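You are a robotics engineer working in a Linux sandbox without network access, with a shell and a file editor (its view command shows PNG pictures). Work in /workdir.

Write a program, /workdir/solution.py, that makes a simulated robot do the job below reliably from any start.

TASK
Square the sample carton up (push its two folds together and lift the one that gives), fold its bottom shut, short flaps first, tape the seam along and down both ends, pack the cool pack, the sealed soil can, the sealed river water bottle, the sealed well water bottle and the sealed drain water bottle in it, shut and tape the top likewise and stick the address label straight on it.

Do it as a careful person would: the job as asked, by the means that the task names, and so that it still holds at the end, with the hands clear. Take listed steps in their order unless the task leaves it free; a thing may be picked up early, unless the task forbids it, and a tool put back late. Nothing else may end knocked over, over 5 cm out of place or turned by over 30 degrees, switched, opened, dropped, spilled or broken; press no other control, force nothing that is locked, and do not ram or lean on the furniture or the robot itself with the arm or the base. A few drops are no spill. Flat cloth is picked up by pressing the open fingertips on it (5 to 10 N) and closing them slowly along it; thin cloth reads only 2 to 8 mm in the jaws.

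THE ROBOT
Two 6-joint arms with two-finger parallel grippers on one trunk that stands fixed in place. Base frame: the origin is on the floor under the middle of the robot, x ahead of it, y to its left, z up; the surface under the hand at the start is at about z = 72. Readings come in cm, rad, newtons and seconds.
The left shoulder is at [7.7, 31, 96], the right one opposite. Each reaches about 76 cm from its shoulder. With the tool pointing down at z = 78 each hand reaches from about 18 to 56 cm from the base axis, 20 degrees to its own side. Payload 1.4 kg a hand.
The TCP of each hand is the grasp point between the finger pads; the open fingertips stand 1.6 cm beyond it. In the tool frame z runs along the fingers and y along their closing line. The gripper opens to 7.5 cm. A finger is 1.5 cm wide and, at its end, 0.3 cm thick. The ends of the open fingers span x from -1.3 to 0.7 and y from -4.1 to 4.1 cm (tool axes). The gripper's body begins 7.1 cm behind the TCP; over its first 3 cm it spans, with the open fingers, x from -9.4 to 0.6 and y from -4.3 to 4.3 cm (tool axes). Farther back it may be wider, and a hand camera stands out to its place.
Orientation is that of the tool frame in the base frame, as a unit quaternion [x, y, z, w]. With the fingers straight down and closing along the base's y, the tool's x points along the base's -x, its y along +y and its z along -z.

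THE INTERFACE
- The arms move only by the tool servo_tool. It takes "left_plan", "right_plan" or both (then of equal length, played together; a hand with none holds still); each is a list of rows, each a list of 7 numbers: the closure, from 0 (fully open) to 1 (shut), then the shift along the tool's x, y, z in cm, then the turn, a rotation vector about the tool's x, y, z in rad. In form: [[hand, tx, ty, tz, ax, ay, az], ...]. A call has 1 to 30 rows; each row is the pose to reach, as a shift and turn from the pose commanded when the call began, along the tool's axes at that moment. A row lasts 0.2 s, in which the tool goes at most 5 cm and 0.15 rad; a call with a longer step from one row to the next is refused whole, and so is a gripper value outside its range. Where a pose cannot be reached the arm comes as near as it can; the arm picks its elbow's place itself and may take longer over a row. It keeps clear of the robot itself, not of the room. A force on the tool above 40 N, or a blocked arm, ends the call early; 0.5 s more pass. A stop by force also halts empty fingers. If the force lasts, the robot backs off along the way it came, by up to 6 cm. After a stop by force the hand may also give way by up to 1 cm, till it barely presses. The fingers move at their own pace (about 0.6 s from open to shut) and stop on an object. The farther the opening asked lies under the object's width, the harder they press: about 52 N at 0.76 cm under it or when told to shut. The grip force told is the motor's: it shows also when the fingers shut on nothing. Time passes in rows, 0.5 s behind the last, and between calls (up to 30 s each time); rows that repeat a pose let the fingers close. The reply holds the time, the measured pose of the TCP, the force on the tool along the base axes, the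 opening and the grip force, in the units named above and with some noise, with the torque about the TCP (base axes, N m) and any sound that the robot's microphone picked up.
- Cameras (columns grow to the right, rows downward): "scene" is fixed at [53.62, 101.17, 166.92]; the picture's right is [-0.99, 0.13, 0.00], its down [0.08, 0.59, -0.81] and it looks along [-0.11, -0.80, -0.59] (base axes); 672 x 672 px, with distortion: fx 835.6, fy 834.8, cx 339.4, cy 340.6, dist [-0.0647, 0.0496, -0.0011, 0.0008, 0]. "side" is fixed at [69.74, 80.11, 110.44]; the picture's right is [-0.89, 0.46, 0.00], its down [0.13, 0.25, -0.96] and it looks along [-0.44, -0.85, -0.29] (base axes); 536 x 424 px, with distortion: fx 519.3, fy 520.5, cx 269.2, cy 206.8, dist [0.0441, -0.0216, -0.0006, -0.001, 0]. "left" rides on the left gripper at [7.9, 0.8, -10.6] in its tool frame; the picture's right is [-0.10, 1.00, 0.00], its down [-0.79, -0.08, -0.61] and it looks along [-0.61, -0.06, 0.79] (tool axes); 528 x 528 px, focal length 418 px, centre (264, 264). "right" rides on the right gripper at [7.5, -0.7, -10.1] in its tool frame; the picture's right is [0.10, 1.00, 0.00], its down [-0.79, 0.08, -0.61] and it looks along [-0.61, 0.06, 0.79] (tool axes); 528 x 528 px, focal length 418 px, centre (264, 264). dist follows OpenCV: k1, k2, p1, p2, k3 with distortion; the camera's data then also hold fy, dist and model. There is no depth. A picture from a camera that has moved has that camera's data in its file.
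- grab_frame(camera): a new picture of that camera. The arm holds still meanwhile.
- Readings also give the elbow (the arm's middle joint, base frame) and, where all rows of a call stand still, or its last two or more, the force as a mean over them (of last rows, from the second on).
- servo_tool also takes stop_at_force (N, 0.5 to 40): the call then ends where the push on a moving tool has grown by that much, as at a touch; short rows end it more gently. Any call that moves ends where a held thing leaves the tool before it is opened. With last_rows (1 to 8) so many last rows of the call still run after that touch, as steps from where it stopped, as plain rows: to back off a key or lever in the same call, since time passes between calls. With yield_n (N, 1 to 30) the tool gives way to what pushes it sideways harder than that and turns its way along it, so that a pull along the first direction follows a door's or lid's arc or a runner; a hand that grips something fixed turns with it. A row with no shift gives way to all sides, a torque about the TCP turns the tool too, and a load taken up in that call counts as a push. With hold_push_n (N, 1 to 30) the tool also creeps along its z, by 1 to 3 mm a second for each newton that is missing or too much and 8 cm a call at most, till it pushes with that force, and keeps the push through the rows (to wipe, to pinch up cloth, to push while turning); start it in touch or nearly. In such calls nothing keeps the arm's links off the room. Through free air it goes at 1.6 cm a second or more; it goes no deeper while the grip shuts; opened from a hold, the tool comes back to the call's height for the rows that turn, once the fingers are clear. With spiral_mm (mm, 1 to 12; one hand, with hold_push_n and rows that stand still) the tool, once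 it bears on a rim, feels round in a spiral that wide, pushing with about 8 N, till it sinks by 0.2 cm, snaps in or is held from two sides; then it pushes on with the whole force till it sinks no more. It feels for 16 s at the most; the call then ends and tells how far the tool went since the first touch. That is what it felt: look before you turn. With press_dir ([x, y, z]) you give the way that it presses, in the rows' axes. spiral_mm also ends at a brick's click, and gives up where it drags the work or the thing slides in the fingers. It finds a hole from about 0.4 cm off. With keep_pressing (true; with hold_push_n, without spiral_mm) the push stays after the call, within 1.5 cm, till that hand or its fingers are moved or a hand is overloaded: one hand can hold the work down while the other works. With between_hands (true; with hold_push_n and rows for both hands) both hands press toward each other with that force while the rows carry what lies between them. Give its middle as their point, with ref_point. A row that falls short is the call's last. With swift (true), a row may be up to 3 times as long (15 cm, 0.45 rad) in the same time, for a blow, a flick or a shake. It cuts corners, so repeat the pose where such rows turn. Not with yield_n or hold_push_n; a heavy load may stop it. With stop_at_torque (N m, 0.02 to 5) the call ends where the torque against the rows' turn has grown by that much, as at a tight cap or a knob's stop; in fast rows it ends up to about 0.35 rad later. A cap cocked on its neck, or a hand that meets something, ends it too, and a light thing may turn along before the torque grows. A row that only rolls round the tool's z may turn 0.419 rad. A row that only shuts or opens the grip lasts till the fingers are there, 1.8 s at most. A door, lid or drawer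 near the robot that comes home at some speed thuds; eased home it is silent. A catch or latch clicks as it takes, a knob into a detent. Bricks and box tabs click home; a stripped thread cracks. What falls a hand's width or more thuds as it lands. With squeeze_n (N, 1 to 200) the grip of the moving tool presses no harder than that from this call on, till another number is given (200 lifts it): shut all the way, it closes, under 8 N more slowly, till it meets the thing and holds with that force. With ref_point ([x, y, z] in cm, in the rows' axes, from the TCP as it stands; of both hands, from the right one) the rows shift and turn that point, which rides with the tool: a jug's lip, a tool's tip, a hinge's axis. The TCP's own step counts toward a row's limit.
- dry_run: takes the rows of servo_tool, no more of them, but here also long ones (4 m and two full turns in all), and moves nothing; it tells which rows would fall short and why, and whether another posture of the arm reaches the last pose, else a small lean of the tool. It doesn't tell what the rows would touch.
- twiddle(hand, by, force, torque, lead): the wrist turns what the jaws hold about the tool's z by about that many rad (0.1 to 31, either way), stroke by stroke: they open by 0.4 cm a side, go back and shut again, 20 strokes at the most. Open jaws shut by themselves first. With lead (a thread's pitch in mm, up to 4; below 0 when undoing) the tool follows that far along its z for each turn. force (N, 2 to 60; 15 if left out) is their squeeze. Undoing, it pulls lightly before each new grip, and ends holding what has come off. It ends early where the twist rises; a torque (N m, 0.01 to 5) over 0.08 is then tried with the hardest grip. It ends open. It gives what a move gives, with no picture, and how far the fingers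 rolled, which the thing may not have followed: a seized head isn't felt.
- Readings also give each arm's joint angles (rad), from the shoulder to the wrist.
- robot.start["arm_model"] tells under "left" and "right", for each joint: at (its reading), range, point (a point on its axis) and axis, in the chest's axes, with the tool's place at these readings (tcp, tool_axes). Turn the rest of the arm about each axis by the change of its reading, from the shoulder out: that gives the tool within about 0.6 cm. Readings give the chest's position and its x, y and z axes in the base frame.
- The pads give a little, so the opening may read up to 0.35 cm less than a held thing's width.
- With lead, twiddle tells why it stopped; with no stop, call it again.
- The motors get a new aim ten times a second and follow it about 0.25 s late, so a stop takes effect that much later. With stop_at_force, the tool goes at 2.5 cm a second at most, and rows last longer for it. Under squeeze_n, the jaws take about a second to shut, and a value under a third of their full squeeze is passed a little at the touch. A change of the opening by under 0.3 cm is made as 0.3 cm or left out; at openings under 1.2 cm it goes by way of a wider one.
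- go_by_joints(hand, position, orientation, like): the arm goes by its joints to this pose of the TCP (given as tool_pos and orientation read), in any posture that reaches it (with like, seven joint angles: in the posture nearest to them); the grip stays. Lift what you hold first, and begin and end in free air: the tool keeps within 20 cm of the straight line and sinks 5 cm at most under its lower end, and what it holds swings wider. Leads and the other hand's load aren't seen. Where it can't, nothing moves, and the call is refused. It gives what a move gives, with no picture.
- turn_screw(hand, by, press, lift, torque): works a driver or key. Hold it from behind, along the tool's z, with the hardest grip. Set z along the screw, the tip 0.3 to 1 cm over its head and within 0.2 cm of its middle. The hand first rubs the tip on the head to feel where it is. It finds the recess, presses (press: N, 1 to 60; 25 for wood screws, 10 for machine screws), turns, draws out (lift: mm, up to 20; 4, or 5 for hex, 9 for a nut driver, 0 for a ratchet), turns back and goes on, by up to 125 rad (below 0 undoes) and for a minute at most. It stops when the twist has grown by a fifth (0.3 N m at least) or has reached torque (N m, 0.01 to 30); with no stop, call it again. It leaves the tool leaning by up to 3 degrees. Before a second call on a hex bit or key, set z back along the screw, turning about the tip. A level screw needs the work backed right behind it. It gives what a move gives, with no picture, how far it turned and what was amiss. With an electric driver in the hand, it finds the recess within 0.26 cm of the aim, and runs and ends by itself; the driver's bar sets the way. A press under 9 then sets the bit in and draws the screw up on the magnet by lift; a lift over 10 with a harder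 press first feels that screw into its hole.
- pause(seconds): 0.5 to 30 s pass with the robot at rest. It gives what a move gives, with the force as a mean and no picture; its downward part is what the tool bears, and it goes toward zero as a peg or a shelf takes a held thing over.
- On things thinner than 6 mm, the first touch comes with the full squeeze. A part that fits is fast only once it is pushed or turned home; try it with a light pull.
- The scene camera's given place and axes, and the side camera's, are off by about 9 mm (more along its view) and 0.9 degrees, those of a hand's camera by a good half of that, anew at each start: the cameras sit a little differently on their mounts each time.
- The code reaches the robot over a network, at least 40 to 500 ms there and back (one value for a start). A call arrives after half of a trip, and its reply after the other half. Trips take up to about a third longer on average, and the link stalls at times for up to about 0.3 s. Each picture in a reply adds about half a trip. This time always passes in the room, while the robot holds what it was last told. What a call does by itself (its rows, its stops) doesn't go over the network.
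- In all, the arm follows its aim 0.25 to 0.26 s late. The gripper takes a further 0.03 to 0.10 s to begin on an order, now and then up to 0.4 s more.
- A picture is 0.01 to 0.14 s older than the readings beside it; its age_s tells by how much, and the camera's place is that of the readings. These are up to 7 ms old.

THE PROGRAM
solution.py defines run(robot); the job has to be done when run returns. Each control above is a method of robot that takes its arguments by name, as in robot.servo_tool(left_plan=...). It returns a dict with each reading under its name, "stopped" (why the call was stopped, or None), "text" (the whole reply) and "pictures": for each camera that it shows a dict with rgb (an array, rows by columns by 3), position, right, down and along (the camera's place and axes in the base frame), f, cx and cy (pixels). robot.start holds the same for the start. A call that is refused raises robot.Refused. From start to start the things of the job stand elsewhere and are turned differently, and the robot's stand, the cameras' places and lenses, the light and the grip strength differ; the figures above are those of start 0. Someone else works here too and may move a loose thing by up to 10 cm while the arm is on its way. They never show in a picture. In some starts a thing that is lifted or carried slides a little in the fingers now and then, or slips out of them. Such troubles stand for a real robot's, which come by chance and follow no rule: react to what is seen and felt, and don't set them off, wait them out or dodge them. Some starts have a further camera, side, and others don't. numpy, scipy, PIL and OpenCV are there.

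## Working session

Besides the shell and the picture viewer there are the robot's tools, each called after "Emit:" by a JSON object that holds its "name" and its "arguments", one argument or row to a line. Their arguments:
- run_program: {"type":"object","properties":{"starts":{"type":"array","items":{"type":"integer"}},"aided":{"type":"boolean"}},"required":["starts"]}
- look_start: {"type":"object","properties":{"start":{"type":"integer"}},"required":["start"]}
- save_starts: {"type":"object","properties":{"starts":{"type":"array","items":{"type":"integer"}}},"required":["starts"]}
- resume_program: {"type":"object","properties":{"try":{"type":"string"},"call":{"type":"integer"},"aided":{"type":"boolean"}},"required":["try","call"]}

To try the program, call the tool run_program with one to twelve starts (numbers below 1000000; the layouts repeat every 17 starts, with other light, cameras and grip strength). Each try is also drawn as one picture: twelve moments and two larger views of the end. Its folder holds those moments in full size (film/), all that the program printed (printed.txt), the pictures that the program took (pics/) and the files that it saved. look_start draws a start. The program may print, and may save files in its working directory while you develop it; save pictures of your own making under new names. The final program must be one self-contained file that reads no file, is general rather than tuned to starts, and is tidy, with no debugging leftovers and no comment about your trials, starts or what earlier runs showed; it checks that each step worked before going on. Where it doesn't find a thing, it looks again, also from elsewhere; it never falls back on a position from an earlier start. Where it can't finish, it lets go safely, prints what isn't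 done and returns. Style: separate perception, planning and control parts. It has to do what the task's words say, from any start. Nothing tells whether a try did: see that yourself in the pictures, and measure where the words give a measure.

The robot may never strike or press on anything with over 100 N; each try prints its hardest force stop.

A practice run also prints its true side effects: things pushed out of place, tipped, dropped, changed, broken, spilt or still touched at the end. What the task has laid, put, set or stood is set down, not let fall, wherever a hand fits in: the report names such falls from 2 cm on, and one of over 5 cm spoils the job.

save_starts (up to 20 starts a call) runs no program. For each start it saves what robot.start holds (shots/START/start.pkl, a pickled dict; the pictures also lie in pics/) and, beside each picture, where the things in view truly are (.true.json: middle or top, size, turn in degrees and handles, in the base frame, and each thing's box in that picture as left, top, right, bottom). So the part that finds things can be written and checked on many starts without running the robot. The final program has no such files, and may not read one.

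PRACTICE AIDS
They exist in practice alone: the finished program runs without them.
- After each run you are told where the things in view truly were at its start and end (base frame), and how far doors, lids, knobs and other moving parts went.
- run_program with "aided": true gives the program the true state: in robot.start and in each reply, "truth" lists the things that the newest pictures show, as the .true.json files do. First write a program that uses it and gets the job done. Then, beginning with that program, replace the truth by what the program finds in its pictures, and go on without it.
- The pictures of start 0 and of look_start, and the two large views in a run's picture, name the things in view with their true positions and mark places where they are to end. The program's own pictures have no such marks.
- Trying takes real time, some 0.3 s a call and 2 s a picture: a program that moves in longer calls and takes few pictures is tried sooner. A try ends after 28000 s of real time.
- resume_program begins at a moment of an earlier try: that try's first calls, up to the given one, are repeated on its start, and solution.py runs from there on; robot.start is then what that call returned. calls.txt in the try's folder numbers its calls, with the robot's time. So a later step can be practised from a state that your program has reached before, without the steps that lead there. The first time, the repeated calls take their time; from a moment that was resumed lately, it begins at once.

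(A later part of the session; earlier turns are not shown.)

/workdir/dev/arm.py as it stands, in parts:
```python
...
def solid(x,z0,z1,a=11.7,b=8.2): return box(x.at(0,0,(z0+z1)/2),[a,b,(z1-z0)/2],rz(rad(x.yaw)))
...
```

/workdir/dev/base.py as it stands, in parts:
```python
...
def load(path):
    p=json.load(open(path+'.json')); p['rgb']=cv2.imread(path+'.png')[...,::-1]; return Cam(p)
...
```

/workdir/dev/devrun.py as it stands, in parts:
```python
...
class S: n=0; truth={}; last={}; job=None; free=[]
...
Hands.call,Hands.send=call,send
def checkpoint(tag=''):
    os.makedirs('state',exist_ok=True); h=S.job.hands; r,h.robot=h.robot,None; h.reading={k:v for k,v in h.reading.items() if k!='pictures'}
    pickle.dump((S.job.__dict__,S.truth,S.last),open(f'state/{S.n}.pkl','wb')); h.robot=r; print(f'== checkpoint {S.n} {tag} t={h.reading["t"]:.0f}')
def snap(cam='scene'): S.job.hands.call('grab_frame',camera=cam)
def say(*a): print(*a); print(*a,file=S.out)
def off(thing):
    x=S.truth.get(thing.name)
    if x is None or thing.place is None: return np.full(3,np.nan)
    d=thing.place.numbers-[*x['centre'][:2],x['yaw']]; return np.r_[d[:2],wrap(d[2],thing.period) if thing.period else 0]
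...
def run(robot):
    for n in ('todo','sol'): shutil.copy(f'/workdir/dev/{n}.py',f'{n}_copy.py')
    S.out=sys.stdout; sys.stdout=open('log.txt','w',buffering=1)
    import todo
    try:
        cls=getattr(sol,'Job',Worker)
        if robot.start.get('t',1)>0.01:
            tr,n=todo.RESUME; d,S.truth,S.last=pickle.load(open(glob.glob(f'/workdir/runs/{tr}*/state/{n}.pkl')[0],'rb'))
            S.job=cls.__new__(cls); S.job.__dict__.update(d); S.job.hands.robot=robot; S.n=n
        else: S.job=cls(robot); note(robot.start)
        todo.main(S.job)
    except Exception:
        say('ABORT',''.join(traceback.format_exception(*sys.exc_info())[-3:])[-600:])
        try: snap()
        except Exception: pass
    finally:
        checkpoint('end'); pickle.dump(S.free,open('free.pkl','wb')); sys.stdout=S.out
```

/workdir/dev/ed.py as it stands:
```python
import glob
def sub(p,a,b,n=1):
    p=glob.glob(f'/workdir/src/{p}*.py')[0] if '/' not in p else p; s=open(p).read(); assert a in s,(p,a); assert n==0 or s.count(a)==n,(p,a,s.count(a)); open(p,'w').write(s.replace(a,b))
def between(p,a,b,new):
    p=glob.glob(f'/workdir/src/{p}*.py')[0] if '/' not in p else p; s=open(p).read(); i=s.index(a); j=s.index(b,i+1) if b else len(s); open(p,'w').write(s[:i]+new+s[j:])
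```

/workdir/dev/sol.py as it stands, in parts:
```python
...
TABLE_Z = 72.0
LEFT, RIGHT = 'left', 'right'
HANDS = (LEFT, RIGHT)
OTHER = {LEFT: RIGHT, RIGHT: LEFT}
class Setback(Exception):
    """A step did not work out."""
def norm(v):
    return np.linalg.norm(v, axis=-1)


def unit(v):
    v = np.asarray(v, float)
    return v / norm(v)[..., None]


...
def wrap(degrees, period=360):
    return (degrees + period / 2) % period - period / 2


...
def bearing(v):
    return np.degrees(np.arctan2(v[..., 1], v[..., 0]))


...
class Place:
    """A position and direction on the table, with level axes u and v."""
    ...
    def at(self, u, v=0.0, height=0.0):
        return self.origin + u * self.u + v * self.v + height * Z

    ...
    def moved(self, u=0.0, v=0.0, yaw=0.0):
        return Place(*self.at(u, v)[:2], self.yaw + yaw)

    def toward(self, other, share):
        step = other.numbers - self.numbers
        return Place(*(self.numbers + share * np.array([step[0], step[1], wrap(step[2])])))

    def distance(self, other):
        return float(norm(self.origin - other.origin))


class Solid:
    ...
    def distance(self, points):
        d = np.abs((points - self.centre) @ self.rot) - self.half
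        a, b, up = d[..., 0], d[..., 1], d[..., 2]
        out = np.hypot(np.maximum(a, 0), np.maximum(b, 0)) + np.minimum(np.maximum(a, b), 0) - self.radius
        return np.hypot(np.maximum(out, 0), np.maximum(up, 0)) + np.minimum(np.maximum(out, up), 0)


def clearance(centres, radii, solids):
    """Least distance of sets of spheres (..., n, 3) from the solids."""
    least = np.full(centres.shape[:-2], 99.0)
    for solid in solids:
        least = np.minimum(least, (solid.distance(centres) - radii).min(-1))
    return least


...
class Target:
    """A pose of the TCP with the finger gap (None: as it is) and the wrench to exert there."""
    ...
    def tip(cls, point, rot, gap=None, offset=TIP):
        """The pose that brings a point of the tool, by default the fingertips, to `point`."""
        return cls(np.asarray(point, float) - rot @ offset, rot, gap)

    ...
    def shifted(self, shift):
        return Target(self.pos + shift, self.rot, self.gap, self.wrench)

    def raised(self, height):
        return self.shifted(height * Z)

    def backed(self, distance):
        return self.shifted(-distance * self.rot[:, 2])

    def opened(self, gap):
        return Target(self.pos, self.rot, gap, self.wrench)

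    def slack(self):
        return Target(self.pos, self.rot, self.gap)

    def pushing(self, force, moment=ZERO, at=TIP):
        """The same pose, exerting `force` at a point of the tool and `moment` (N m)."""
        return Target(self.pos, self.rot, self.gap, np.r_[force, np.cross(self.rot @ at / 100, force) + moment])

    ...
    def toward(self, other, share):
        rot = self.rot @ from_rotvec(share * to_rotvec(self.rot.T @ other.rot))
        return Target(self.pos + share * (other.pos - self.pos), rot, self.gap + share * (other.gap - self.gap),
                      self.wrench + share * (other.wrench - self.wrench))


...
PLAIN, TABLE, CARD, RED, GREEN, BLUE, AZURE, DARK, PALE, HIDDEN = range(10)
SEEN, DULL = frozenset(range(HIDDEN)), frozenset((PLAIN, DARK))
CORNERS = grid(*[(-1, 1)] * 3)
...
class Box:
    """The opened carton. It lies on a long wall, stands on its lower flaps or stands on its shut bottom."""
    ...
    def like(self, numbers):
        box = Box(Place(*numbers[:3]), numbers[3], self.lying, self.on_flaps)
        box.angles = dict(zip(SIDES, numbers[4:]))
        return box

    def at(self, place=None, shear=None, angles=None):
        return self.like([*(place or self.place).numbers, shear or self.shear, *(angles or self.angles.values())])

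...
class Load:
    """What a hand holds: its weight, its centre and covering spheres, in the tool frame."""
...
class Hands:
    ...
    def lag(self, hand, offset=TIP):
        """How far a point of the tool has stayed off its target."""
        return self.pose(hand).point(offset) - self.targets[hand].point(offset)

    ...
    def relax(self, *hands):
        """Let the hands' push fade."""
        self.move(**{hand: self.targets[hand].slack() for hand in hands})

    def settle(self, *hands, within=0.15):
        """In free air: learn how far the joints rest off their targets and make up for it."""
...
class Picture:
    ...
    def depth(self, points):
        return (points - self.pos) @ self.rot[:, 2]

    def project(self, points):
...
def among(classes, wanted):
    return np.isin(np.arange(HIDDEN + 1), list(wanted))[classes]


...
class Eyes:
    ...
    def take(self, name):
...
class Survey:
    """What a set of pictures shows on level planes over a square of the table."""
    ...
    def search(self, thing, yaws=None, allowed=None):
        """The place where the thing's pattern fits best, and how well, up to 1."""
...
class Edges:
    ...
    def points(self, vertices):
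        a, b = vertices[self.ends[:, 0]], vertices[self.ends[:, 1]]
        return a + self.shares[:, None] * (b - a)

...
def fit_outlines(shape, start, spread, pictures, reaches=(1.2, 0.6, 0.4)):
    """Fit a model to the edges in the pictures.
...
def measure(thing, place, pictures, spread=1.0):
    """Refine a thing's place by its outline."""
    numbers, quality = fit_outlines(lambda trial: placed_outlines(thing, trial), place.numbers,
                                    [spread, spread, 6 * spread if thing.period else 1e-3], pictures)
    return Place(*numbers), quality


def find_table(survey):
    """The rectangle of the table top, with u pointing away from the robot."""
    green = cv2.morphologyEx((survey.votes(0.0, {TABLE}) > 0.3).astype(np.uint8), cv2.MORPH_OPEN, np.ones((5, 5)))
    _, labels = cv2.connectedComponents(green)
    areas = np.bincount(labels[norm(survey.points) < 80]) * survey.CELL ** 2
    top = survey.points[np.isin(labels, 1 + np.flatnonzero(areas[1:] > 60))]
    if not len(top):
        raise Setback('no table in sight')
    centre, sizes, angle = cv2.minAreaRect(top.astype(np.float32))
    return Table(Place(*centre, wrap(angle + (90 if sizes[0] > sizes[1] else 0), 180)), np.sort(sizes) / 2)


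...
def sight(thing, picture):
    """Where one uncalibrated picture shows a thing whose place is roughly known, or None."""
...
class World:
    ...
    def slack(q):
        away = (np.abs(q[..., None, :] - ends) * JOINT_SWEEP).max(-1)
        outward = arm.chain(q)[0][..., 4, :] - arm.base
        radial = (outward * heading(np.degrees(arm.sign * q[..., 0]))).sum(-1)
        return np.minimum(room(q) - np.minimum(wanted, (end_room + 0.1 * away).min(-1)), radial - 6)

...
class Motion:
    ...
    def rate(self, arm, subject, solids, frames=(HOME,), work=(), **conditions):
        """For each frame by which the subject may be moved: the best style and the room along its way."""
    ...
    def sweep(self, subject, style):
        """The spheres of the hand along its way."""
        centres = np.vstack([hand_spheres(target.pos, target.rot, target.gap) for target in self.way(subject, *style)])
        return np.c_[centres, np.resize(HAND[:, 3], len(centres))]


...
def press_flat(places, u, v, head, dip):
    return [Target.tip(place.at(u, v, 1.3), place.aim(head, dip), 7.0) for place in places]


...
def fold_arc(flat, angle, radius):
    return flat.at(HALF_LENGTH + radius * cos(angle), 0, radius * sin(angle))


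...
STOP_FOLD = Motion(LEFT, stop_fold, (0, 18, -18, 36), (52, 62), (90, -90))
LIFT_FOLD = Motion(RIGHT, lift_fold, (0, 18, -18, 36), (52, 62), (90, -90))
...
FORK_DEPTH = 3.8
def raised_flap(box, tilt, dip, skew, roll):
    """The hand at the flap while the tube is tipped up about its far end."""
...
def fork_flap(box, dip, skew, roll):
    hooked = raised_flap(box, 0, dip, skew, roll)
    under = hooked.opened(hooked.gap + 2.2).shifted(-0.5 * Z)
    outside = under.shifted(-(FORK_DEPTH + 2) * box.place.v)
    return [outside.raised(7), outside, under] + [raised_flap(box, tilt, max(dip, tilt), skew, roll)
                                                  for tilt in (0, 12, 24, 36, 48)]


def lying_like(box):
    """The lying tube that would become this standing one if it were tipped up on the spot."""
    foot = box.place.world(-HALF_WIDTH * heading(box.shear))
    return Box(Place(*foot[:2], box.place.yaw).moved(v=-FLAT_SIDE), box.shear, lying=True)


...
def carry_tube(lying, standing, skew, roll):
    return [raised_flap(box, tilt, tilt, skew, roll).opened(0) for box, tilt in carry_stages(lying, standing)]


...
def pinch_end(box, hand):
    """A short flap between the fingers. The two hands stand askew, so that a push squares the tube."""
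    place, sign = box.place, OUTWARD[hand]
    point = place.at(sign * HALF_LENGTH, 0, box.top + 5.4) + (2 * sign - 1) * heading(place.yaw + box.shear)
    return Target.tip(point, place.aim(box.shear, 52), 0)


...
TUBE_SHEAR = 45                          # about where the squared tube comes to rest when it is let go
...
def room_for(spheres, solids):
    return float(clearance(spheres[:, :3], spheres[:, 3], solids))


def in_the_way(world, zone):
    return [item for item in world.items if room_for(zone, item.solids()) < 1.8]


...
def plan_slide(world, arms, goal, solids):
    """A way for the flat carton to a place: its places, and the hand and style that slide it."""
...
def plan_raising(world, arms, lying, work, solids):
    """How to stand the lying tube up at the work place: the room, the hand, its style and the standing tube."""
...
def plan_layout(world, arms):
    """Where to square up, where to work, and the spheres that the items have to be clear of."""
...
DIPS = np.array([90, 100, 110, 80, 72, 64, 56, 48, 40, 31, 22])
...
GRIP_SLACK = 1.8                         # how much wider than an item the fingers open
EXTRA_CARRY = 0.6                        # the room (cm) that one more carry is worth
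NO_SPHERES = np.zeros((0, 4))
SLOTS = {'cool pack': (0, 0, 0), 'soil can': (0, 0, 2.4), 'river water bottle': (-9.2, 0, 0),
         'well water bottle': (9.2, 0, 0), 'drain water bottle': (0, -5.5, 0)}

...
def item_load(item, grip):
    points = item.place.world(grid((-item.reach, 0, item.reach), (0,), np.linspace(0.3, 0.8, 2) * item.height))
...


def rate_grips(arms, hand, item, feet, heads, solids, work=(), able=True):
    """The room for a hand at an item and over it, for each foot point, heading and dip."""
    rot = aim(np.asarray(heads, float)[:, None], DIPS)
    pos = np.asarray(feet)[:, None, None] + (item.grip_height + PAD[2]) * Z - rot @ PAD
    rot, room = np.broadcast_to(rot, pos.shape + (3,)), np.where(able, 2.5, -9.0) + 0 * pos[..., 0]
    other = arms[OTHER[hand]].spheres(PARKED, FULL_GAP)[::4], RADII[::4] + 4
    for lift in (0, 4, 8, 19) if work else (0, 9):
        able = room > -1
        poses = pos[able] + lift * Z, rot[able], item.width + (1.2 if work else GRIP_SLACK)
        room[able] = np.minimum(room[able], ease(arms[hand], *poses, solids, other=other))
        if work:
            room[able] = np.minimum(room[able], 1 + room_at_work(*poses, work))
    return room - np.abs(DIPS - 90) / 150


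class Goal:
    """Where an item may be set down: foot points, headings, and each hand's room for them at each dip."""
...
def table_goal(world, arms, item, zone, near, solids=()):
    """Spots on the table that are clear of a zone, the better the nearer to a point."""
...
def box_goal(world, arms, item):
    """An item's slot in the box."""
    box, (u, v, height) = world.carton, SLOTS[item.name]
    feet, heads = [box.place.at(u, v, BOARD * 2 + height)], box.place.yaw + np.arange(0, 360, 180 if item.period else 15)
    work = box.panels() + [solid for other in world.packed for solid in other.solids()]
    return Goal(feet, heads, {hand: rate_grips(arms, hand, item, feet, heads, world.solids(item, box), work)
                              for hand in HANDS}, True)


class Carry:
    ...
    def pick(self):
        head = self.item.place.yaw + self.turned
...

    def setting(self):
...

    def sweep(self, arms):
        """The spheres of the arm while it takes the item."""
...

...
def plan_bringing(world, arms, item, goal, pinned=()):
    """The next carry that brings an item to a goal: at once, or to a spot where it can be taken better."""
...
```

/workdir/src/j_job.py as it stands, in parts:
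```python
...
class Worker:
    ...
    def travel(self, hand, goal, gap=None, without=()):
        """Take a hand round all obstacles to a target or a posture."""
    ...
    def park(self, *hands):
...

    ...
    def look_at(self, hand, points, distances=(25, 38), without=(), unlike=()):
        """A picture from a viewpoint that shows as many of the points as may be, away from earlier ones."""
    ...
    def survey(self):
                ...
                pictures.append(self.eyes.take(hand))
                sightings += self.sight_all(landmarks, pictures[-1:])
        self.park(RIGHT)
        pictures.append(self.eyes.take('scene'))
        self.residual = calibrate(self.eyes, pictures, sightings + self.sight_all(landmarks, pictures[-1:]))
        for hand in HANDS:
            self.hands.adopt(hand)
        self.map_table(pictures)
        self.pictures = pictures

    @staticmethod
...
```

```bash
cd /workdir/runs; for s in 0 1 7; do tail -11 054_start$s/log.txt | cut -c1-100| tr '\n' ';'; echo; done; cat ../dev/lg; cat ../dev/mont.py; python3 - <<'E'
import pickle,sys
sys.path.insert(0,'/workdir/dev')
d,T,L=pickle.load(open('/workdir/runs/054_start0/state/43.pkl','rb'))
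print(list(d)); print([k for k in T]); print(T['carton back wall']); print([ (k,v) for k,v in T.items() if 'now' in v][:3])
E
```

```text
res 0.86 table [ 34.3 -32.2 -45.9] [32.5 55.2];leaflet [-1.  -0.2 -1. ] [0.8 0.6];address label [-0.7 -0.4 -0.4] [0.7 0.9];tape gun [-0.9  0.1  0.5] [0.5 0.4];carton [-0.7 -0.3 -0.6] [0.8 0.9];cool pack [-0.8 -0.3 -0.2] [0.8 0.9];soil can [-0.4 -0.5  0. ] [0.7 0.4];river water bottle [-0.3 -0.4  0. ] [0.9 0.9];well water bottle [-0.4 -0.4  0. ] [0.9 0.9];drain water bottle [-0.6 -0.5  0. ] [0.9 0.9];== checkpoint 43 end t=104;
res 0.80 table [ 31.7 -28.5 -44.1] [32.3 55.7];leaflet [0.8 0.1 1.1] [0.8 0.8];address label [-0.6  0.7  0.7] [0.8 0.9];tape gun [ 0.9 -0.6  2.2] [0.5 0.6];carton [-0.3  0.1  1.7] [0.7 0.9];cool pack [-1.   0.2  1.9] [0.8 0.9];soil can [-0.7  0.8  0. ] [0.6 0.5];river water bottle [-0.7  0.5  0. ] [1.  1.1];well water bottle [-0.4  0.5  0. ] [1.  1.1];drain water bottle [-0.4  0.7  0. ] [1.  0.8];== checkpoint 43 end t=105;
res 0.76 table [52.6  7.8  0.5] [31.7 54.4];leaflet [0.6 0.7 1.2] [0.8 0.7];address label [-0.2  0.2  0.5] [0.5 0.8];tape gun [0.9 0.5 1. ] [0.7 0.6];carton [0.1 0.1 0.1] [1. 1.];cool pack [-0.4  0.1  0.9] [0.7 1. ];soil can [-0.2  0.1  0. ] [0.9 0.6];river water bottle [-0.   0.3  0. ] [0.9 1. ];well water bottle [-0.1  0.2  0. ] [0.9 0.9];drain water bottle [-0.7 -0.5  0. ] [0.9 0.8];== checkpoint 44 end t=104;
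#!/bin/bash
d=$(ls -d /workdir/runs/${1:-}* | tail -1); echo $d; cut -c1-${W:-190} $d/log.txt | tail -${2:-80}
import sys,glob,cv2,numpy as np,os
# usage: mont.py run cols size patterns...
def mont(files,cols,size,out='/workdir/tmp/z.png'):
    ims=[]
    for f in files:
        im=cv2.imread(f) if isinstance(f,str) else f
        sc=size/max(im.shape[:2]); im=cv2.resize(im,None,fx=sc,fy=sc,interpolation=cv2.INTER_AREA if sc<1 else cv2.INTER_CUBIC)
        o=np.zeros((size,size,3),np.uint8); o[:im.shape[0],:im.shape[1]]=im[:size,:size]
        if isinstance(f,str): cv2.putText(o,os.path.basename(f)[:-4],(4,16),0,.55,(0,255,255),2)
        ims.append(o)
    while len(ims)%cols: ims.append(ims[0]*0)
    cv2.imwrite(out,np.vstack([np.hstack(ims[i:i+cols]) for i in range(0,len(ims),cols)]))
if __name__=='__main__':
    run=sorted(glob.glob(f'/workdir/runs/{sys.argv[1]}*'))[-1]; fs=[]
    for p in sys.argv[4:] or ['*']:
        fs+=[f for f in sorted(glob.glob(f'{run}/pics/{p}*.png')) if '000_' not in f or p.startswith('000')]
    print(run,len(fs)); mont(fs,int(sys.argv[2]),int(sys.argv[3]))
['hands', 'eyes', 'world', 'arms', 'scores', 'residual', 'pictures']
['carton', 'cool pack', 'carton inside', 'soil can', 'river water bottle', 'well water bottle', 'drain water bottle', 'address label', 'carton left top flap', 'carton front top flap', 'carton left wall', 'carton back top flap', 'carton left bottom flap', 'carton back wall', 'carton front bottom flap', 'carton back bottom flap', 'leaflet', 'tape gun', 'carton right top flap', 'label feeder']
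{'name': 'sample carton back wall', 'centre': [21.8, -28.8, 73.1], 'moves': 'turns', 'axis': [-0.71, 0.71, 0.0], 'pivot': [13.6, -37.0, 72.9], 'now': 178.0, 'shut_open': [90.0, 0.0]}
[('carton left top flap', {'name': 'sample carton left top flap', 'centre': [41.8, -21.2, 72.8], 'handles': [[44.0, -23.5, 72.8]], 'moves': 'turns', 'axis': [0.71, 0.71, -0.03], 'pivot': [38.9, -18.4, 72.8], 'now': 0.0, 'shut_open': [90.0, 0.0]}), ('carton front top flap', {'name': 'sample carton front top flap', 'centre': [39.5, -24.0, 72.2], 'handles': [[41.8, -26.3, 72.2]], 'moves': 'turns', 'axis': [-0.71, -0.71, 0.0], 'pivot': [36.7, -21.1, 72.2], 'now': 0.0, 'shut_open': [90.0, 0.0]}), ('carton left wall', {'name': 'sample carton left wall', 'centre': [35.6, -15.1, 72.8], 'moves': 'turns', 'axis': [-0.71, 0.71, 0.0], 'pivot': [29.9, -20.7, 72.9], 'now': 2.0, 'shut_open': [90.0, 0.0]})]
```

```bash
cd /workdir; git mv 2>/dev/null; mv src/j_job.py src/j_worker.py; cd dev; python3 - <<'E'
from ed import *
sub('h_','''    for lift in (0, 4, 8, 19) if work else (0, 9):
        able = room > -1
        poses = pos[able] + lift * Z, rot[able], item.width + (1.2 if work else GRIP_SLACK)
''','''    for lift, back in ((0, 0), (4, 0), (8, 0), (19, 0)) if work else ((0, 0), HOVER, (9, 0)):
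        able = room > -1
        poses = pos[able] + lift * Z - back * rot[able][..., 2], rot[able], item.width + (1.2 if work else GRIP_SLACK)
''')
sub('h_','''    return Goal(feet, heads, {hand: rate_grips(arms, hand, item, feet, heads, world.solids(item, box), work)
                              for hand in HANDS}, True)''','''    return Goal(feet, heads, {hand: rate_grips(arms, hand, item, feet, heads, world.solids(item, box), work, DIPS > 70)
                              for hand in HANDS}, True)''')
sub('h_',"NO_SPHERES =","HOVER = 4, 5                             # how far the hand waits over an item, and back along the fingers\nNO_SPHERES =")
sub('h_',"(0, -5.5, 0)","(0, -5.7, 0)")
sub('g_',"room_for(zone, item.solids()) < 1.8]","room_for(zone, item.solids()) < 1.1]")
sub('d_',"def find_table(survey):",'''def silhouette(picture, pieces, scale):
    cover = np.zeros(np.array(picture.classes.shape) // scale, np.uint8)
    for flat, depths in zip(picture.project(pieces), picture.depth(pieces)):
        if depths.min() > 2:
            hull = cv2.convexHull(np.rint((flat + 0.5) * 8 / scale - 4).astype(np.int32))
            cv2.fillConvexPoly(cover, hull, 1, shift=3)
    return cover


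def locate_box(box, pictures, spread, scale=3):
    """The box whose silhouette and outline fit the pictures, and the share of the outline that does.

    spread: how far each of the box's numbers may have changed.
    """
    start, spread = box.numbers, np.array(spread, float)
    votes = [np.select([picture.classes == CARD, among(picture.classes, {DARK, HIDDEN})], [1.0, 0.0], -1.0)
             * (scale * max(10, picture.depth(box.place.at(0, 0, 10))) / picture.focal[0]) ** 2 for picture in pictures]
    votes = [cv2.resize(vote, tuple(np.array(vote.shape[::-1]) // scale), interpolation=cv2.INTER_AREA) for vote in votes]

    def area(steps):
        pieces = np.array(box.like(start + steps * spread).pieces())
        return sum((vote * silhouette(picture, pieces, scale)).sum()
                   for picture, vote in zip(pictures, votes)) - 2 * steps @ steps

    steps = np.zeros(len(start))
    best, moves = area(steps), np.eye(len(start))[spread > 0]
    for size in (1, 0.5, 0.25, 0.12):
        for _ in range(8):
            before = best
            for move in np.vstack([moves, -moves]) * size:
                trial = area(steps + move)
                if trial > best:
                    best, steps = trial, steps + move
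            if best == before:
                break
    numbers, quality = fit_outlines(lambda trial: [(box.like(trial).pieces(), {CARD}, SEEN - {CARD, DARK})],
                                    start + steps * spread, spread / 2, pictures)
    return box.like(numbers), quality


def find_table(survey):''')
sub('j_',"        self.pictures = pictures\n","")
s=open('/workdir/src/j_worker.py').read().rstrip()+'''

    # ---- finding things again

    def search_near(self, thing, pictures, turns=36):
        """Where the pictures show a thing that may have been shifted a little, and how clearly."""
        survey = Survey(pictures, thing.place.origin, 15 + thing.radius)
        cells = np.dstack([survey.points, np.full(survey.points.shape[:2], TABLE_Z)])
        allowed = norm(cells - thing.place.origin) < 15
        allowed &= clearance(cells[..., None, :] + Z / 2, 0.0, self.world.solids(thing, *self.world.items)) > 0
        return survey.search(thing, thing.place.yaw + np.arange(-turns, turns + 1, 4) if thing.period else None, allowed)

    def outline_points(self, thing):
        corners = np.vstack([solid.centre + (CORNERS * solid.half) @ solid.rot.T for solid in thing.solids()])
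        return corners[corners[:, 2] > TABLE_Z + 0.5] + Z

    def views_of(self, thing, distances, hands=HANDS):
        """More and more pictures of a thing: yields all that were taken so far."""
        pictures = [self.eyes.take('scene')]
        for hand in sorted(hands, key=lambda hand: norm(self.arms[hand].base - thing.place.origin)) * 2:
            picture = self.look_at(hand, self.outline_points(thing), distances, (thing,), pictures)
            if picture:
                pictures.append(picture)
                yield pictures

    def find(self, thing, hands=HANDS):
        """Measure a thing anew, from more viewpoints as long as it doesn't show clearly."""
        for pictures in self.views_of(thing, (20 + thing.radius / 2, 32 + thing.radius / 2), hands):
            place, score = self.search_near(thing, pictures)
            place, quality = measure(thing, place, pictures)
            self.scores[thing.name] = score, quality
            if score > 0.45 and quality > 0.35:
                thing.place = place
                return
        raise Setback(f'the {thing.name} is not to be seen')

    def confirm(self, thing, *hands):
        """From where the hands wait: make sure that a thing is still in its place."""
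        place, score = self.search_near(thing, [self.eyes.take(name) for name in ('scene', *hands)], 12)
        self.scores[thing.name] = score, place.distance(thing.place)
        if place.distance(thing.place) > 2.2 or abs(wrap(place.yaw - thing.place.yaw)) > 7 and thing.period:
            raise Setback(f'the {thing.name} is not where it was')

    def find_box(self, shear=6, flaps=10, hands=HANDS):
        """Measure the opened carton anew; its shear and its flaps may have changed by about so much."""
        world = self.world
        for pictures in self.views_of(world.carton, (36, 50), hands):
            box, quality = locate_box(world.carton, pictures, [3, 3, 8, shear] + [flaps] * 4)
            self.scores['box'] = quality, len(pictures)
            if quality > 0.55:
                world.carton = box
                return box
        raise Setback('the carton is not to be seen as expected')

    def confirm_box(self, *hands, flaps=0):
        """From where the hands wait: make sure that the carton is still in its place."""
        box = self.world.carton
        seen, _ = locate_box(box, [self.eyes.take(name) for name in ('scene', *hands)], [3, 3, 6, 0] + [flaps] * 4)
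        self.scores['box'] = seen.numbers - box.numbers
        if seen.place.distance(box.place) > 1.8 or abs(seen.place.yaw - box.place.yaw) > 7:
            raise Setback('the carton is not where it was')
        return seen

'''
open('/workdir/src/j_worker.py','w').write(s)
E
cat > ../src/k_items.py <<'E'

class Packer(Worker):
    """Moving the items about."""

    def take_item(self, carry):
        """Pick an item up. Returns False if it no longer stands where the carry was planned for."""
        hands, item, hand = self.hands, carry.item, carry.hand
        self.travel(hand, carry.pick().raised(HOVER[0]).backed(HOVER[1]))
        place = sight(item, self.eyes.take(hand))
        if place is None:
            self.find(item)
            return False
        moved, item.place = place.distance(item.place), place
        if moved > 2:
            return False
        grip = carry.pick()
        hands.move(1.5, **{hand: [grip.raised(HOVER[0] / 2).backed(HOVER[1] / 2), grip]})
        hands.settle(hand, within=0.3)
        hands.grip(hand, 0)
        if abs(hands.gap(hand) - item.width) > 0.7:
            raise Setback(f'the {item.name} is not in the fingers')
        hands.loads[hand] = item_load(item, grip)
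        hands.move(1.5, **{hand: grip.raised(9).opened(0)})
        return True

    def set_item(self, carry, in_box):
        hands, item, hand, end = self.hands, carry.item, carry.hand, carry.setting().opened(0)
        inward = (self.world.carton.place.origin - carry.foot) * [0.14, 0.14, 0]
        way = [end.raised(19).shifted(inward), end.raised(10).shifted(inward), end.raised(5)] if in_box else [end.raised(9)]
        self.travel(hand, way[0], without=(item,))
        hands.move(**{hand: way + [end.raised(1.2)]})
        hands.settle(hand, within=0.3)
        if hands.gap(hand) < item.width - 0.8:
            raise Setback(f'the {item.name} has slipped out')
        hands.move(0.6, **{hand: end.raised(-0.4)})
        hands.loads[hand] = Load()
        item.place = Place(*carry.foot[:2], carry.set_head - carry.turned)
        item.place.origin[2] = carry.foot[2]
        gap = item.width + (1.2 if in_box else GRIP_SLACK)
        hands.move(**{hand: end})
        hands.grip(hand, gap)
        away = way[::-1] if in_box else [end.raised(HOVER[0]).backed(HOVER[1])]
        hands.move(2.5, **{hand: [target.opened(gap) for target in away]})

    def bring(self, item, goal_for, zone=NO_SPHERES, pinned=()):
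        """Bring an item to a goal, by way of another spot if need be; items in the way are moved first."""
        world = self.world
        for _ in range(8):
            goal = goal_for(item)
            carry = plan_bringing(world, self.arms, item, goal, pinned)
            if carry is None:
                break
            blockers = carry.blockers(world, self.arms)
            if blockers and len(pinned) < 2:
                self.put_aside(blockers[0], np.vstack([zone, carry.sweep(self.arms)]), (*pinned, item))
                continue
            self.park(OTHER[carry.hand])
            if self.take_item(carry):
                self.set_item(carry, goal.in_box and carry.final)
                if carry.final:
                    return
        raise Setback(f'no way to move the {item.name}')

    def put_aside(self, item, zone, pinned=()):
        box = Box(self.work, 90).upright().solids()
        self.bring(item, lambda _: table_goal(self.world, self.arms, item, zone, item.place.origin, box), zone, pinned)

    def clear(self, zone):
        """Move all items out of the spheres that the work needs."""
        for _ in range(8):
            for item in in_the_way(self.world, zone)[:1]:
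                self.put_aside(item, zone)

    def pack(self):
        world = self.world
        while world.items:
            item = world.items[0]
            self.bring(item, lambda _: box_goal(world, self.arms, item))
            world.packed.append(world.items.pop(0))

E
cat > ../src/l_erect.py <<'E'

class Erector(Packer):
    """From the flat carton to the square tube, standing bottom up."""

    def style(self, motion, subject, **conditions):
        """The best style for a motion among the things as they stand."""
        solids = self.world.solids(self.world.carton)
        (style,), (room,) = motion.rate(self.arms[motion.hand], subject, solids, **conditions)
        if room < -1:
            raise Setback('no room for the hand')
        return style

    def way(self, motion, subject, **conditions):
        return motion.way(subject, *self.style(motion, subject, **conditions))

    def slide_flat(self, goal):
        """Slide the flat carton to a place under two fingertips."""
        hands, flat = self.hands, self.world.carton
        for _ in range(5):
            if flat.place.moved(8).distance(goal.moved(8)) < 1.2 and abs(wrap(flat.place.yaw - goal.yaw)) < 4:
                return
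            plan = plan_slide(self.world, self.arms, goal, self.world.solids(flat))
            if plan is None:
                break
            places, hand, style = plan
            way = press_flat(places, *style)
            self.park(OTHER[hand])
            self.travel(hand, way[0].raised(5))
            self.confirm(flat, hand)
            hands.move(1.5, **{hand: [way[0], way[0].raised(-0.4).pushing(-6 * Z)]})
            hands.move(1.0, 4, **{hand: [b.raised(-0.4).pushing(2.5 * unit(b.pos - a.pos + 1e-6) - 6 * Z)
                                         for a, b in zip(way, way[1:])]})
            hands.relax(hand)
            hands.move(**{hand: way[-1].raised(6)})
            flat.place = goal
            self.find(flat)

    def square_up(self):
        """Push the flat carton's folds together and lift the right one, till the tube stays open."""
        hands, flat = self.hands, self.world.carton.place
        stop, lift = self.way(STOP_FOLD, flat), self.way(LIFT_FOLD, flat)
        self.travel(LEFT, stop[0])
        self.travel(RIGHT, lift[0])
        self.confirm(self.world.carton, *HANDS)
        hands.move(0.8, left=stop[1].raised(-0.6), right=lift[1].raised(-0.6))
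        floor = {hand: (hands.lag(hand)[2] - 0.6) * Z for hand in HANDS}
        stopping, rot = stop[2].shifted(floor[LEFT] + 0.3 * flat.u), lift[0].rot

        def on_arc(angle, radius):
            return Target.tip(fold_arc(flat, angle, radius) + floor[RIGHT], rot)

        hands.move(0.5, left=stop[1].shifted(floor[LEFT]), right=lift[1].shifted(floor[RIGHT]))
        hands.move(0.4, left=stopping, right=on_arc(0, 15.3))
        stopping = stopping.pushing(2 * flat.u)
        for angles in ((5, 10), (20, 35), (42, 50), (65, 80), (90, 100, 110)):
            hands.move(0.6, left=stopping, right=[on_arc(angle, 15) for angle in angles])
        hands.move(1.2, left=stopping.slack(), right=[on_arc(angle, 15.9) for angle in range(100, 49, -10)]
                   + [on_arc(42, 17.5), on_arc(40, 21)])
        hands.move(left=[stop[1].raised(2), stop[0].raised(8).shifted(-3 * flat.u)], right=on_arc(45, 27))
        self.world.carton = Box(flat, TUBE_SHEAR, lying=True)

    def stand_up(self):
        """Lift the lying tube by a bottom flap and stand it on its top flaps at the work place."""
        hands, lying = self.hands, self.world.carton
        _, hand, (dip, skew, roll), standing = plan_raising(self.world, self.arms, lying, self.work,
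                                                            self.world.solids(lying))
        fork, foot = fork_flap(lying, dip, skew, roll), lying_like(standing)
        self.park(OTHER[hand])
        self.travel(hand, fork[0])
        self.confirm_box(hand)
        hands.move(1.2, **{hand: fork[1:]})
        hands.grip(hand, 0)
        if hands.gap(hand) < 0.12:
            raise Setback('the flap is not in the fingers')
        hands.move(1.5, 5, **{hand: carry_tube(lying, standing, skew, roll)})
        hands.grip(hand, 2.0)
        upright = raised_flap(foot, 88, 72, skew, roll).opened(3.5)
        hands.move(1.0, **{hand: [upright, upright.raised(FORK_DEPTH + 3)]})
        self.world.carton = standing

    def hold_square(self):
        """Pinch both short flaps, shear the tube far beyond square and hold it square at the work place."""
        hands, box = self.hands, self.world.carton
        for hand in HANDS:
            self.travel(hand, pinch_end(box, hand).opened(5).raised(6))
        self.confirm_box(*HANDS)
        hands.move(1.2, **{hand: pinch_end(box, hand) .opened(5) for hand in HANDS})
        hands.move(rest=4, **{hand: pinch_end(box, hand) for hand in HANDS})
        if min(map(hands.gap, HANDS)) < 0.12:
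            raise Setback('a short flap is not in the fingers')
        stages = [box.at(box.place.toward(self.work, 0.5), (box.shear + 90) / 2)] + [
            box.at(self.work.moved(yaw=yaw), shear) for yaw, shear in ((0, 90), (-26, 144), (-4, 98), (0, 92))]
        hands.move(1.2, 5, **{hand: [pinch_end(stage, hand) for stage in stages] for hand in HANDS})
        self.world.carton = box.at(self.work, 90)

E
cat > ../src/m_job.py <<'E'

class Job(Erector):
    pass
E
cat >> devrun.py <<'E'
def true_box(box):
    T=S.truth; c={k:np.array(T['carton'+k]['centre']) if 'carton'+k in S.last else None for k in ('',' back wall',' left wall',' right wall')}
    f,b,l,r=c.values(); yaw=T['carton']['yaw']
    if box.lying:
        sh=[x['now'] for k,x in S.last.items() if k in('carton left wall','carton right wall')]
        return np.array([*T['carton']['centre'][:2],yaw,sh[0] if sh else np.nan,0,0,0,0])
    mid=(f+b)/2 if f is not None and b is not None else (l+r)/2 if l is not None and r is not None else np.full(3,np.nan)
    yaw=box.place.yaw+wrap(yaw-box.place.yaw,180); sh=[x['now'] for k,x in S.last.items() if k in('carton left wall','carton right wall')]
    s=(bearing(b-f)-yaw)%180 if f is not None and b is not None else np.nan
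    end='bottom' if box.on_flaps else 'top'; names=('right','back','left','front') if box.on_flaps else ('right','front','left','back')
    return np.array([*mid[:2],yaw,s]+[S.last.get(f'carton {n} {end} flap',{}).get('now',np.nan) for n in names])
def boxerr(tag=''):
    b=S.job.world.carton; t=true_box(b); print('   box',tag,b.numbers,'err',b.numbers-t,S.job.scores.get('box'))
E
cat > todo.py <<'E'
from devrun import *
RESUME=('054_start%d'%int(os.getcwd().split('start')[-1]) if 'start' in os.getcwd() else None,43)
def main(j):
    print(os.getcwd(),os.environ)
E
./build; ls /workdir/runs/054_start0; cat /workdir/runs/054_start0/calls.txt | tail -3; python3 -c "
import pickle;d=pickle.load(open('/workdir/shots/0/start.pkl','rb'));print([k for k in d])"
```

```text
calls.txt
film
film.png
free.pkl
log.txt
pics
printed.txt
sol_copy.py
solution.py
state
todo_copy.py
41 99.5 s grab_frame
42 103.9 s servo_tool
43 104.2 s grab_frame
['stopped', 'text', 't', 'left_tool_pos', 'left_orientation', 'left_force', 'left_moment', 'left_finger_gap', 'left_grasp_force', 'left_joint angles', 'left_elbow', 'right_tool_pos', 'right_orientation', 'right_force', 'right_moment', 'right_finger_gap', 'right_grasp_force', 'right_joint angles', 'right_elbow', 'chest position', 'chest axes', 'pictures', 'arm_model']
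```

```bash
cd /workdir/dev; python3 - <<'E'
from ed import *
P='/workdir/dev/devrun.py'
sub(P,"""h.robot=r; print(f'== checkpoint""","""h.robot=r
    open('state/index.txt','a').write(' '.join(map(str,[S.n,*mark(h.reading)]))+'\\n'); print(f'== checkpoint""")
sub(P,"def checkpoint(","""mark=lambda r:[r['t']/20,*r['left_tool_pos'],*r['right_tool_pos'],*r['left_orientation'],*r['right_orientation']]
def lookup(r):
    best=(9e9,)
    for p in sorted(glob.glob('/workdir/runs/*/state/index.txt')):
        for l in open(p):
            n,*m=map(float,l.split()); d=norm(np.array(m)-mark(r))
            if d<best[0]+.002: best=d,p.replace('index.txt',f'{int(n)}.pkl'),int(n)
    print('resume',best); return best[1:]
def checkpoint(""")
sub(P,"""tr,n=todo.RESUME; d,S.truth,S.last=pickle.load(open(glob.glob(f'/workdir/runs/{tr}*/state/{n}.pkl')[0],'rb'))""","""p,n=lookup(robot.start); d,S.truth,S.last=pickle.load(open(p,'rb'))""")
import pickle,sys,glob
import sol
mark=lambda r:[r['t']/20,*r['left_tool_pos'],*r['right_tool_pos'],*r['left_orientation'],*r['right_orientation']]
for p in glob.glob('/workdir/runs/054*/state/*.pkl'):
    d=pickle.load(open(p,'rb'))[0]; n=p.split('/')[-1][:-4]; open(p.replace(n+'.pkl','index.txt'),'w').write(' '.join(map(str,[n,*mark(d['hands'].reading)]))+'\n')
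E
cat > todo.py <<'E'
from devrun import *
def step(j,name,fn):
    if name in j.did: return
    fn(); j.did.append(name); checkpoint(name)
def things(j): print('   off',*[f'{t.name[:5]}{off(t)}' for t in j.world.things() if isinstance(t,Thing)])
def main(j):
    w=j.world
    if not hasattr(j,'did'): j.did=['survey'] if w.table else []; w.packed=[]; w.items[0].reach=3.2; [setattr(i,'reach',0) for i in w.items[1:]]; j.__dict__.pop('pictures',0)
    step(j,'survey',j.survey)
    def plan(): j.flat,j.work,j.zone=plan_layout(w,j.arms); print('F',j.flat.moved(8).numbers,'W',j.work.numbers); j.clear(j.zone); j.park(*HANDS); snap(); things(j)
    step(j,'clear',plan)
    def slide(): j.slide_flat(j.flat); things(j); print(j.scores['carton'])
    step(j,'slide',slide)
    def square(): j.square_up(); j.find_box(15,3); boxerr()
    step(j,'square',square)
    def stand(): j.stand_up(); j.find_box(15,8); boxerr()
    step(j,'stand',stand)
    def hold(): j.hold_square(); snap(); boxerr()
    step(j,'hold',hold)
E
./build
```

```text
(no output)
```

Emit:
{"name": "resume_program", "arguments": {
  "try": "054_start0",
  "call": 43,
  "aided": true
}}

```text
start 0: the program ran to its end; ended at 197 s after 36 calls; force stops 0; side effects: none; picture: runs/055_start0/film.png
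truly, at the start (base frame, cm): sample carton middle [33.1, -17.5, 72.2], turned -135.0 degrees; cool pack middle [42.3, 8.6, 73.2], turned 6.0 degrees; sample carton inside top [29.9, -14.4, 80.3], turned -135.0 degrees; sealed soil can middle [56.1, 17.0, 73.6], turned 168.0 degrees; sealed river water bottle middle [47.8, 19.6, 75.8], turned -160.0 degrees; sealed well water bottle middle [51.8, 4.6, 75.8], turned -162.0 degrees; sealed drain water bottle middle [63.6, 8.0, 75.8], turned 31.0 degrees; address label middle [61.7, -6.6, 79.5], turned -135.0 degrees; sample carton left top flap middle [41.8, -21.2, 72.8], turned to 0.0 degrees (shut 90.0, open 0.0); sample carton front top flap middle [39.5, -24.0, 72.2], turned to 0.0 degrees (shut 90.0, open 0.0); sample carton left wall middle [35.6, -15.1, 72.8], turned to 2.0 degrees (shut 90.0, open 0.0); sample carton back top flap middle [28.2, -35.3, 73.1], turned to 0.0 degrees (shut 90.0, open 0.0); sample carton left bottom flap middle [29.4, -8.9, 72.8], turned to 0.0 degrees (shut 90.0, open 0.0); sample carton back wall middle [21.8, -28.8, 73.1], turned to 178.0 degrees (shut 90.0, open 0.0); sample carton front bottom flap middle [26.6, -11.1, 72.2], turned to 0.0 degrees (shut 90.0, open 0.0); sample carton back bottom flap middle [15.3, -22.4, 73.1], turned to 0.0 degrees (shut 90.0, open 0.0)
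truly, at the end (base frame, cm): sample carton middle [39.0, -11.1, 72.2], turned -125.0 degrees; cool pack middle [60.4, -36.1, 73.2], turned 21.0 degrees; sample carton inside top [35.3, -8.5, 80.3], turned -125.0 degrees; sealed soil can middle [56.1, 17.0, 73.6], turned 168.0 degrees; sealed river water bottle middle [47.8, 19.6, 75.8], turned -160.0 degrees; sealed well water bottle middle [51.8, 4.6, 75.8], turned -162.0 degrees; sealed drain water bottle middle [63.6, 8.0, 75.8], turned 31.0 degrees; address label middle [61.7, -6.6, 79.5], turned -135.0 degrees; sample carton back wall middle [29.8, -24.1, 73.1], turned to 178.0 degrees (shut 90.0, open 0.0); sample carton right top flap middle [34.9, -32.1, 72.5], turned to -0.0 degrees (shut 90.0, open 0.0); sample carton back top flap middle [37.2, -29.4, 73.1], turned to 0.0 degrees (shut 90.0, open 0.0); sample carton back bottom flap middle [22.3, -18.9, 73.1], turned to 0.0 degrees (shut 90.0, open 0.0); sample carton front bottom flap middle [31.5, -5.8, 72.2], turned to 0.1 degrees (shut 90.0, open 0.0); sample carton left bottom flap middle [33.8, -3.2, 72.8], turned to 0.0 degrees (shut 90.0, open 0.0); sample carton left wall middle [41.0, -8.2, 72.8], turned to 2.0 degrees (shut 90.0, open 0.0); sample carton front top flap middle [46.4, -16.3, 72.2], turned to 0.2 degrees (shut 90.0, open 0.0)
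truly, parts that move: sample carton left top flap turns from 90 (shut) to 0 (open) degrees: 0 at the start, 0 to 0 on the way, 0 at the end; sample carton front top flap turns from 90 (shut) to 0 (open) degrees: 0 at the start, 0 to 0.2 on the way, 0.2 at the end; sample carton left wall turns from 90 (shut) to 0 (open) degrees: 2 at the start, 2 to 2 on the way, 2 at the end; sample carton back top flap turns from 90 (shut) to 0 (open) degrees: 0 at the start, 0 to 0 on the way, 0 at the end; sample carton left bottom flap turns from 90 (shut) to 0 (open) degrees: 0 at the start, 0 to 0 on the way, 0 at the end; sample carton back wall turns from 90 (shut) to 0 (open) degrees: 178 at the start, 178 to 178 on the way, 178 at the end; sample carton front bottom flap turns from 90 (shut) to 0 (open) degrees: 0 at the start, 0 to 0.1 on the way, 0.1 at the end; sample carton back bottom flap turns from 90 (shut) to 0 (open) degrees: 0 at the start, 0 to 0 on the way, 0 at the end
ABORT   File "/workdir/dev/sol.py", line 2212, in slide_flat
    self.find(flat)
    ~~~~~~~~~^^^^^^
  File "/workdir/dev/sol.py", line 2068, in find
    raise Setback(f'the {thing.name} is not to be seen')
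sol.Setback: the carton is not to be seen
```

```bash
cd /workdir; dev/lg
```

```text
/workdir/runs/055_start0
resume (np.float64(0.03354101966249348), '/workdir/runs/054_start0/state/43.pkl', 43)
F [ 40. -14. -69.] W [ 40. -10. -76.]
#44 park:1952 L 37,51,111 e-0.3,-0.3,-0.3 a1 g7.5 
#45 take_item:2104 R 40,8,81 e-0.4,0.2,0.1 a0 g7.0 
#46 pic right take_item:2105
#47 take_item:2113 R 42,9,73 e-0.1,-0.0,0.4 a0 g7.0 
#48 take_item:2114 R 42,9,73 e0.3,0.3,0.1 a1 g7.0 
#49 take_item:2115 R 42,9,73 e0.3,0.2,0.1 a1 g5.2 
#50 take_item:2119 R 42,9,82 e0.3,-0.3,-1.1 a1 g5.2 
#51 set_item:2126 R 62,-29,85 e-0.2,-0.1,-0.3 a1 g5.2 
#52 set_item:2126 R 60,-36,82 e-0.1,-0.2,-0.0 a0 g5.2 
#53 set_item:2127 R 60,-36,74 e0.3,-0.0,0.1 a1 g5.2 
#54 set_item:2128 R 60,-36,74 e-0.0,-0.1,-0.3 a1 g5.2 
#55 set_item:2131 R 60,-36,72 e-0.0,-0.0,-0.1 a1 g5.2 
#56 set_item:2136 R 60,-36,73 e-0.0,0.1,-0.5 a0 g5.2 
#57 set_item:2137 R 60,-36,73 e-0.2,0.0,-0.5 a0 g6.9 
#58 set_item:2139 R 58,-37,81 e-0.2,-0.2,-0.9 a1 g6.9 
#59 park:1952 L 37,51,111 e-0.2,-0.2,-0.1 a0 g7.5 
#60 park:1952 R 37,-51,111 e0.2,-0.3,-0.4 a1 g6.9 
#61 pic scene plan:10
   off leafl[-1.  -0.2 -1. ] addre[-0.7 -0.4 -0.4] tape [-0.9  0.1  0.5] carto[-0.7 -0.3 -0.6] cool [-0.4  0.1 -1. ] soil [-0.4 -0.5  0. ] river[-0.3 -0.4  0. ] well [-0.4 -0.4  0. ] drain[-
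== checkpoint 61 clear t=155
#62 park:1952 R 37,-51,111 e0.2,-0.3,-0.4 a1 g6.9 
#63 slide_flat:2204 L 31,-19,78 e-0.4,-0.1,0.3 a0 g7.0 
#64 pic scene confirm:2072
#65 pic left confirm:2072
#66 slide_flat:2206 L 31,-19,73 e-0.6,-0.4,1.2 a1 g7.0 F0,0,-6 
#67 slide_flat:2207 L 38,-8,73 e-0.4,-1.4,0.8 a3 g7.0 F2,2,-6 
#68 slide_flat:2209 L 38,-8,73 e0.1,-0.8,0.8 a2 g7.0 
#69 slide_flat:2210 L 38,-8,79 e0.1,0.2,-0.5 a1 g7.0 
#70 pic scene views_of:2052
#71 look_at:1979 R 39,-25,103 e0.0,0.1,-0.6 a1 g7.5 
#72 pic right look_at:1980
#73 look_at:1979 L 36,-2,102 e-0.1,-0.1,-0.1 a1 g7.5 
#74 pic left look_at:1980
#75 look_at:1979 R 30,-30,97 e-0.2,0.4,-0.4 a1 g7.5 
#76 pic right look_at:1980
#77 look_at:1979 L 22,-8,98 e-0.2,-0.1,-0.4 a1 g7.5 
#78 pic left look_at:1980
ABORT   File "/workdir/dev/sol.py", line 2212, in slide_flat
    self.find(flat)
    ~~~~~~~~~^^^^^^
  File "/workdir/dev/sol.py", line 2068, in find
    raise Setback(f'the {thing.name} is not to be seen')
sol.Setback: the carton is not to be seen

#79 pic scene todo
== checkpoint 79 end t=195
```

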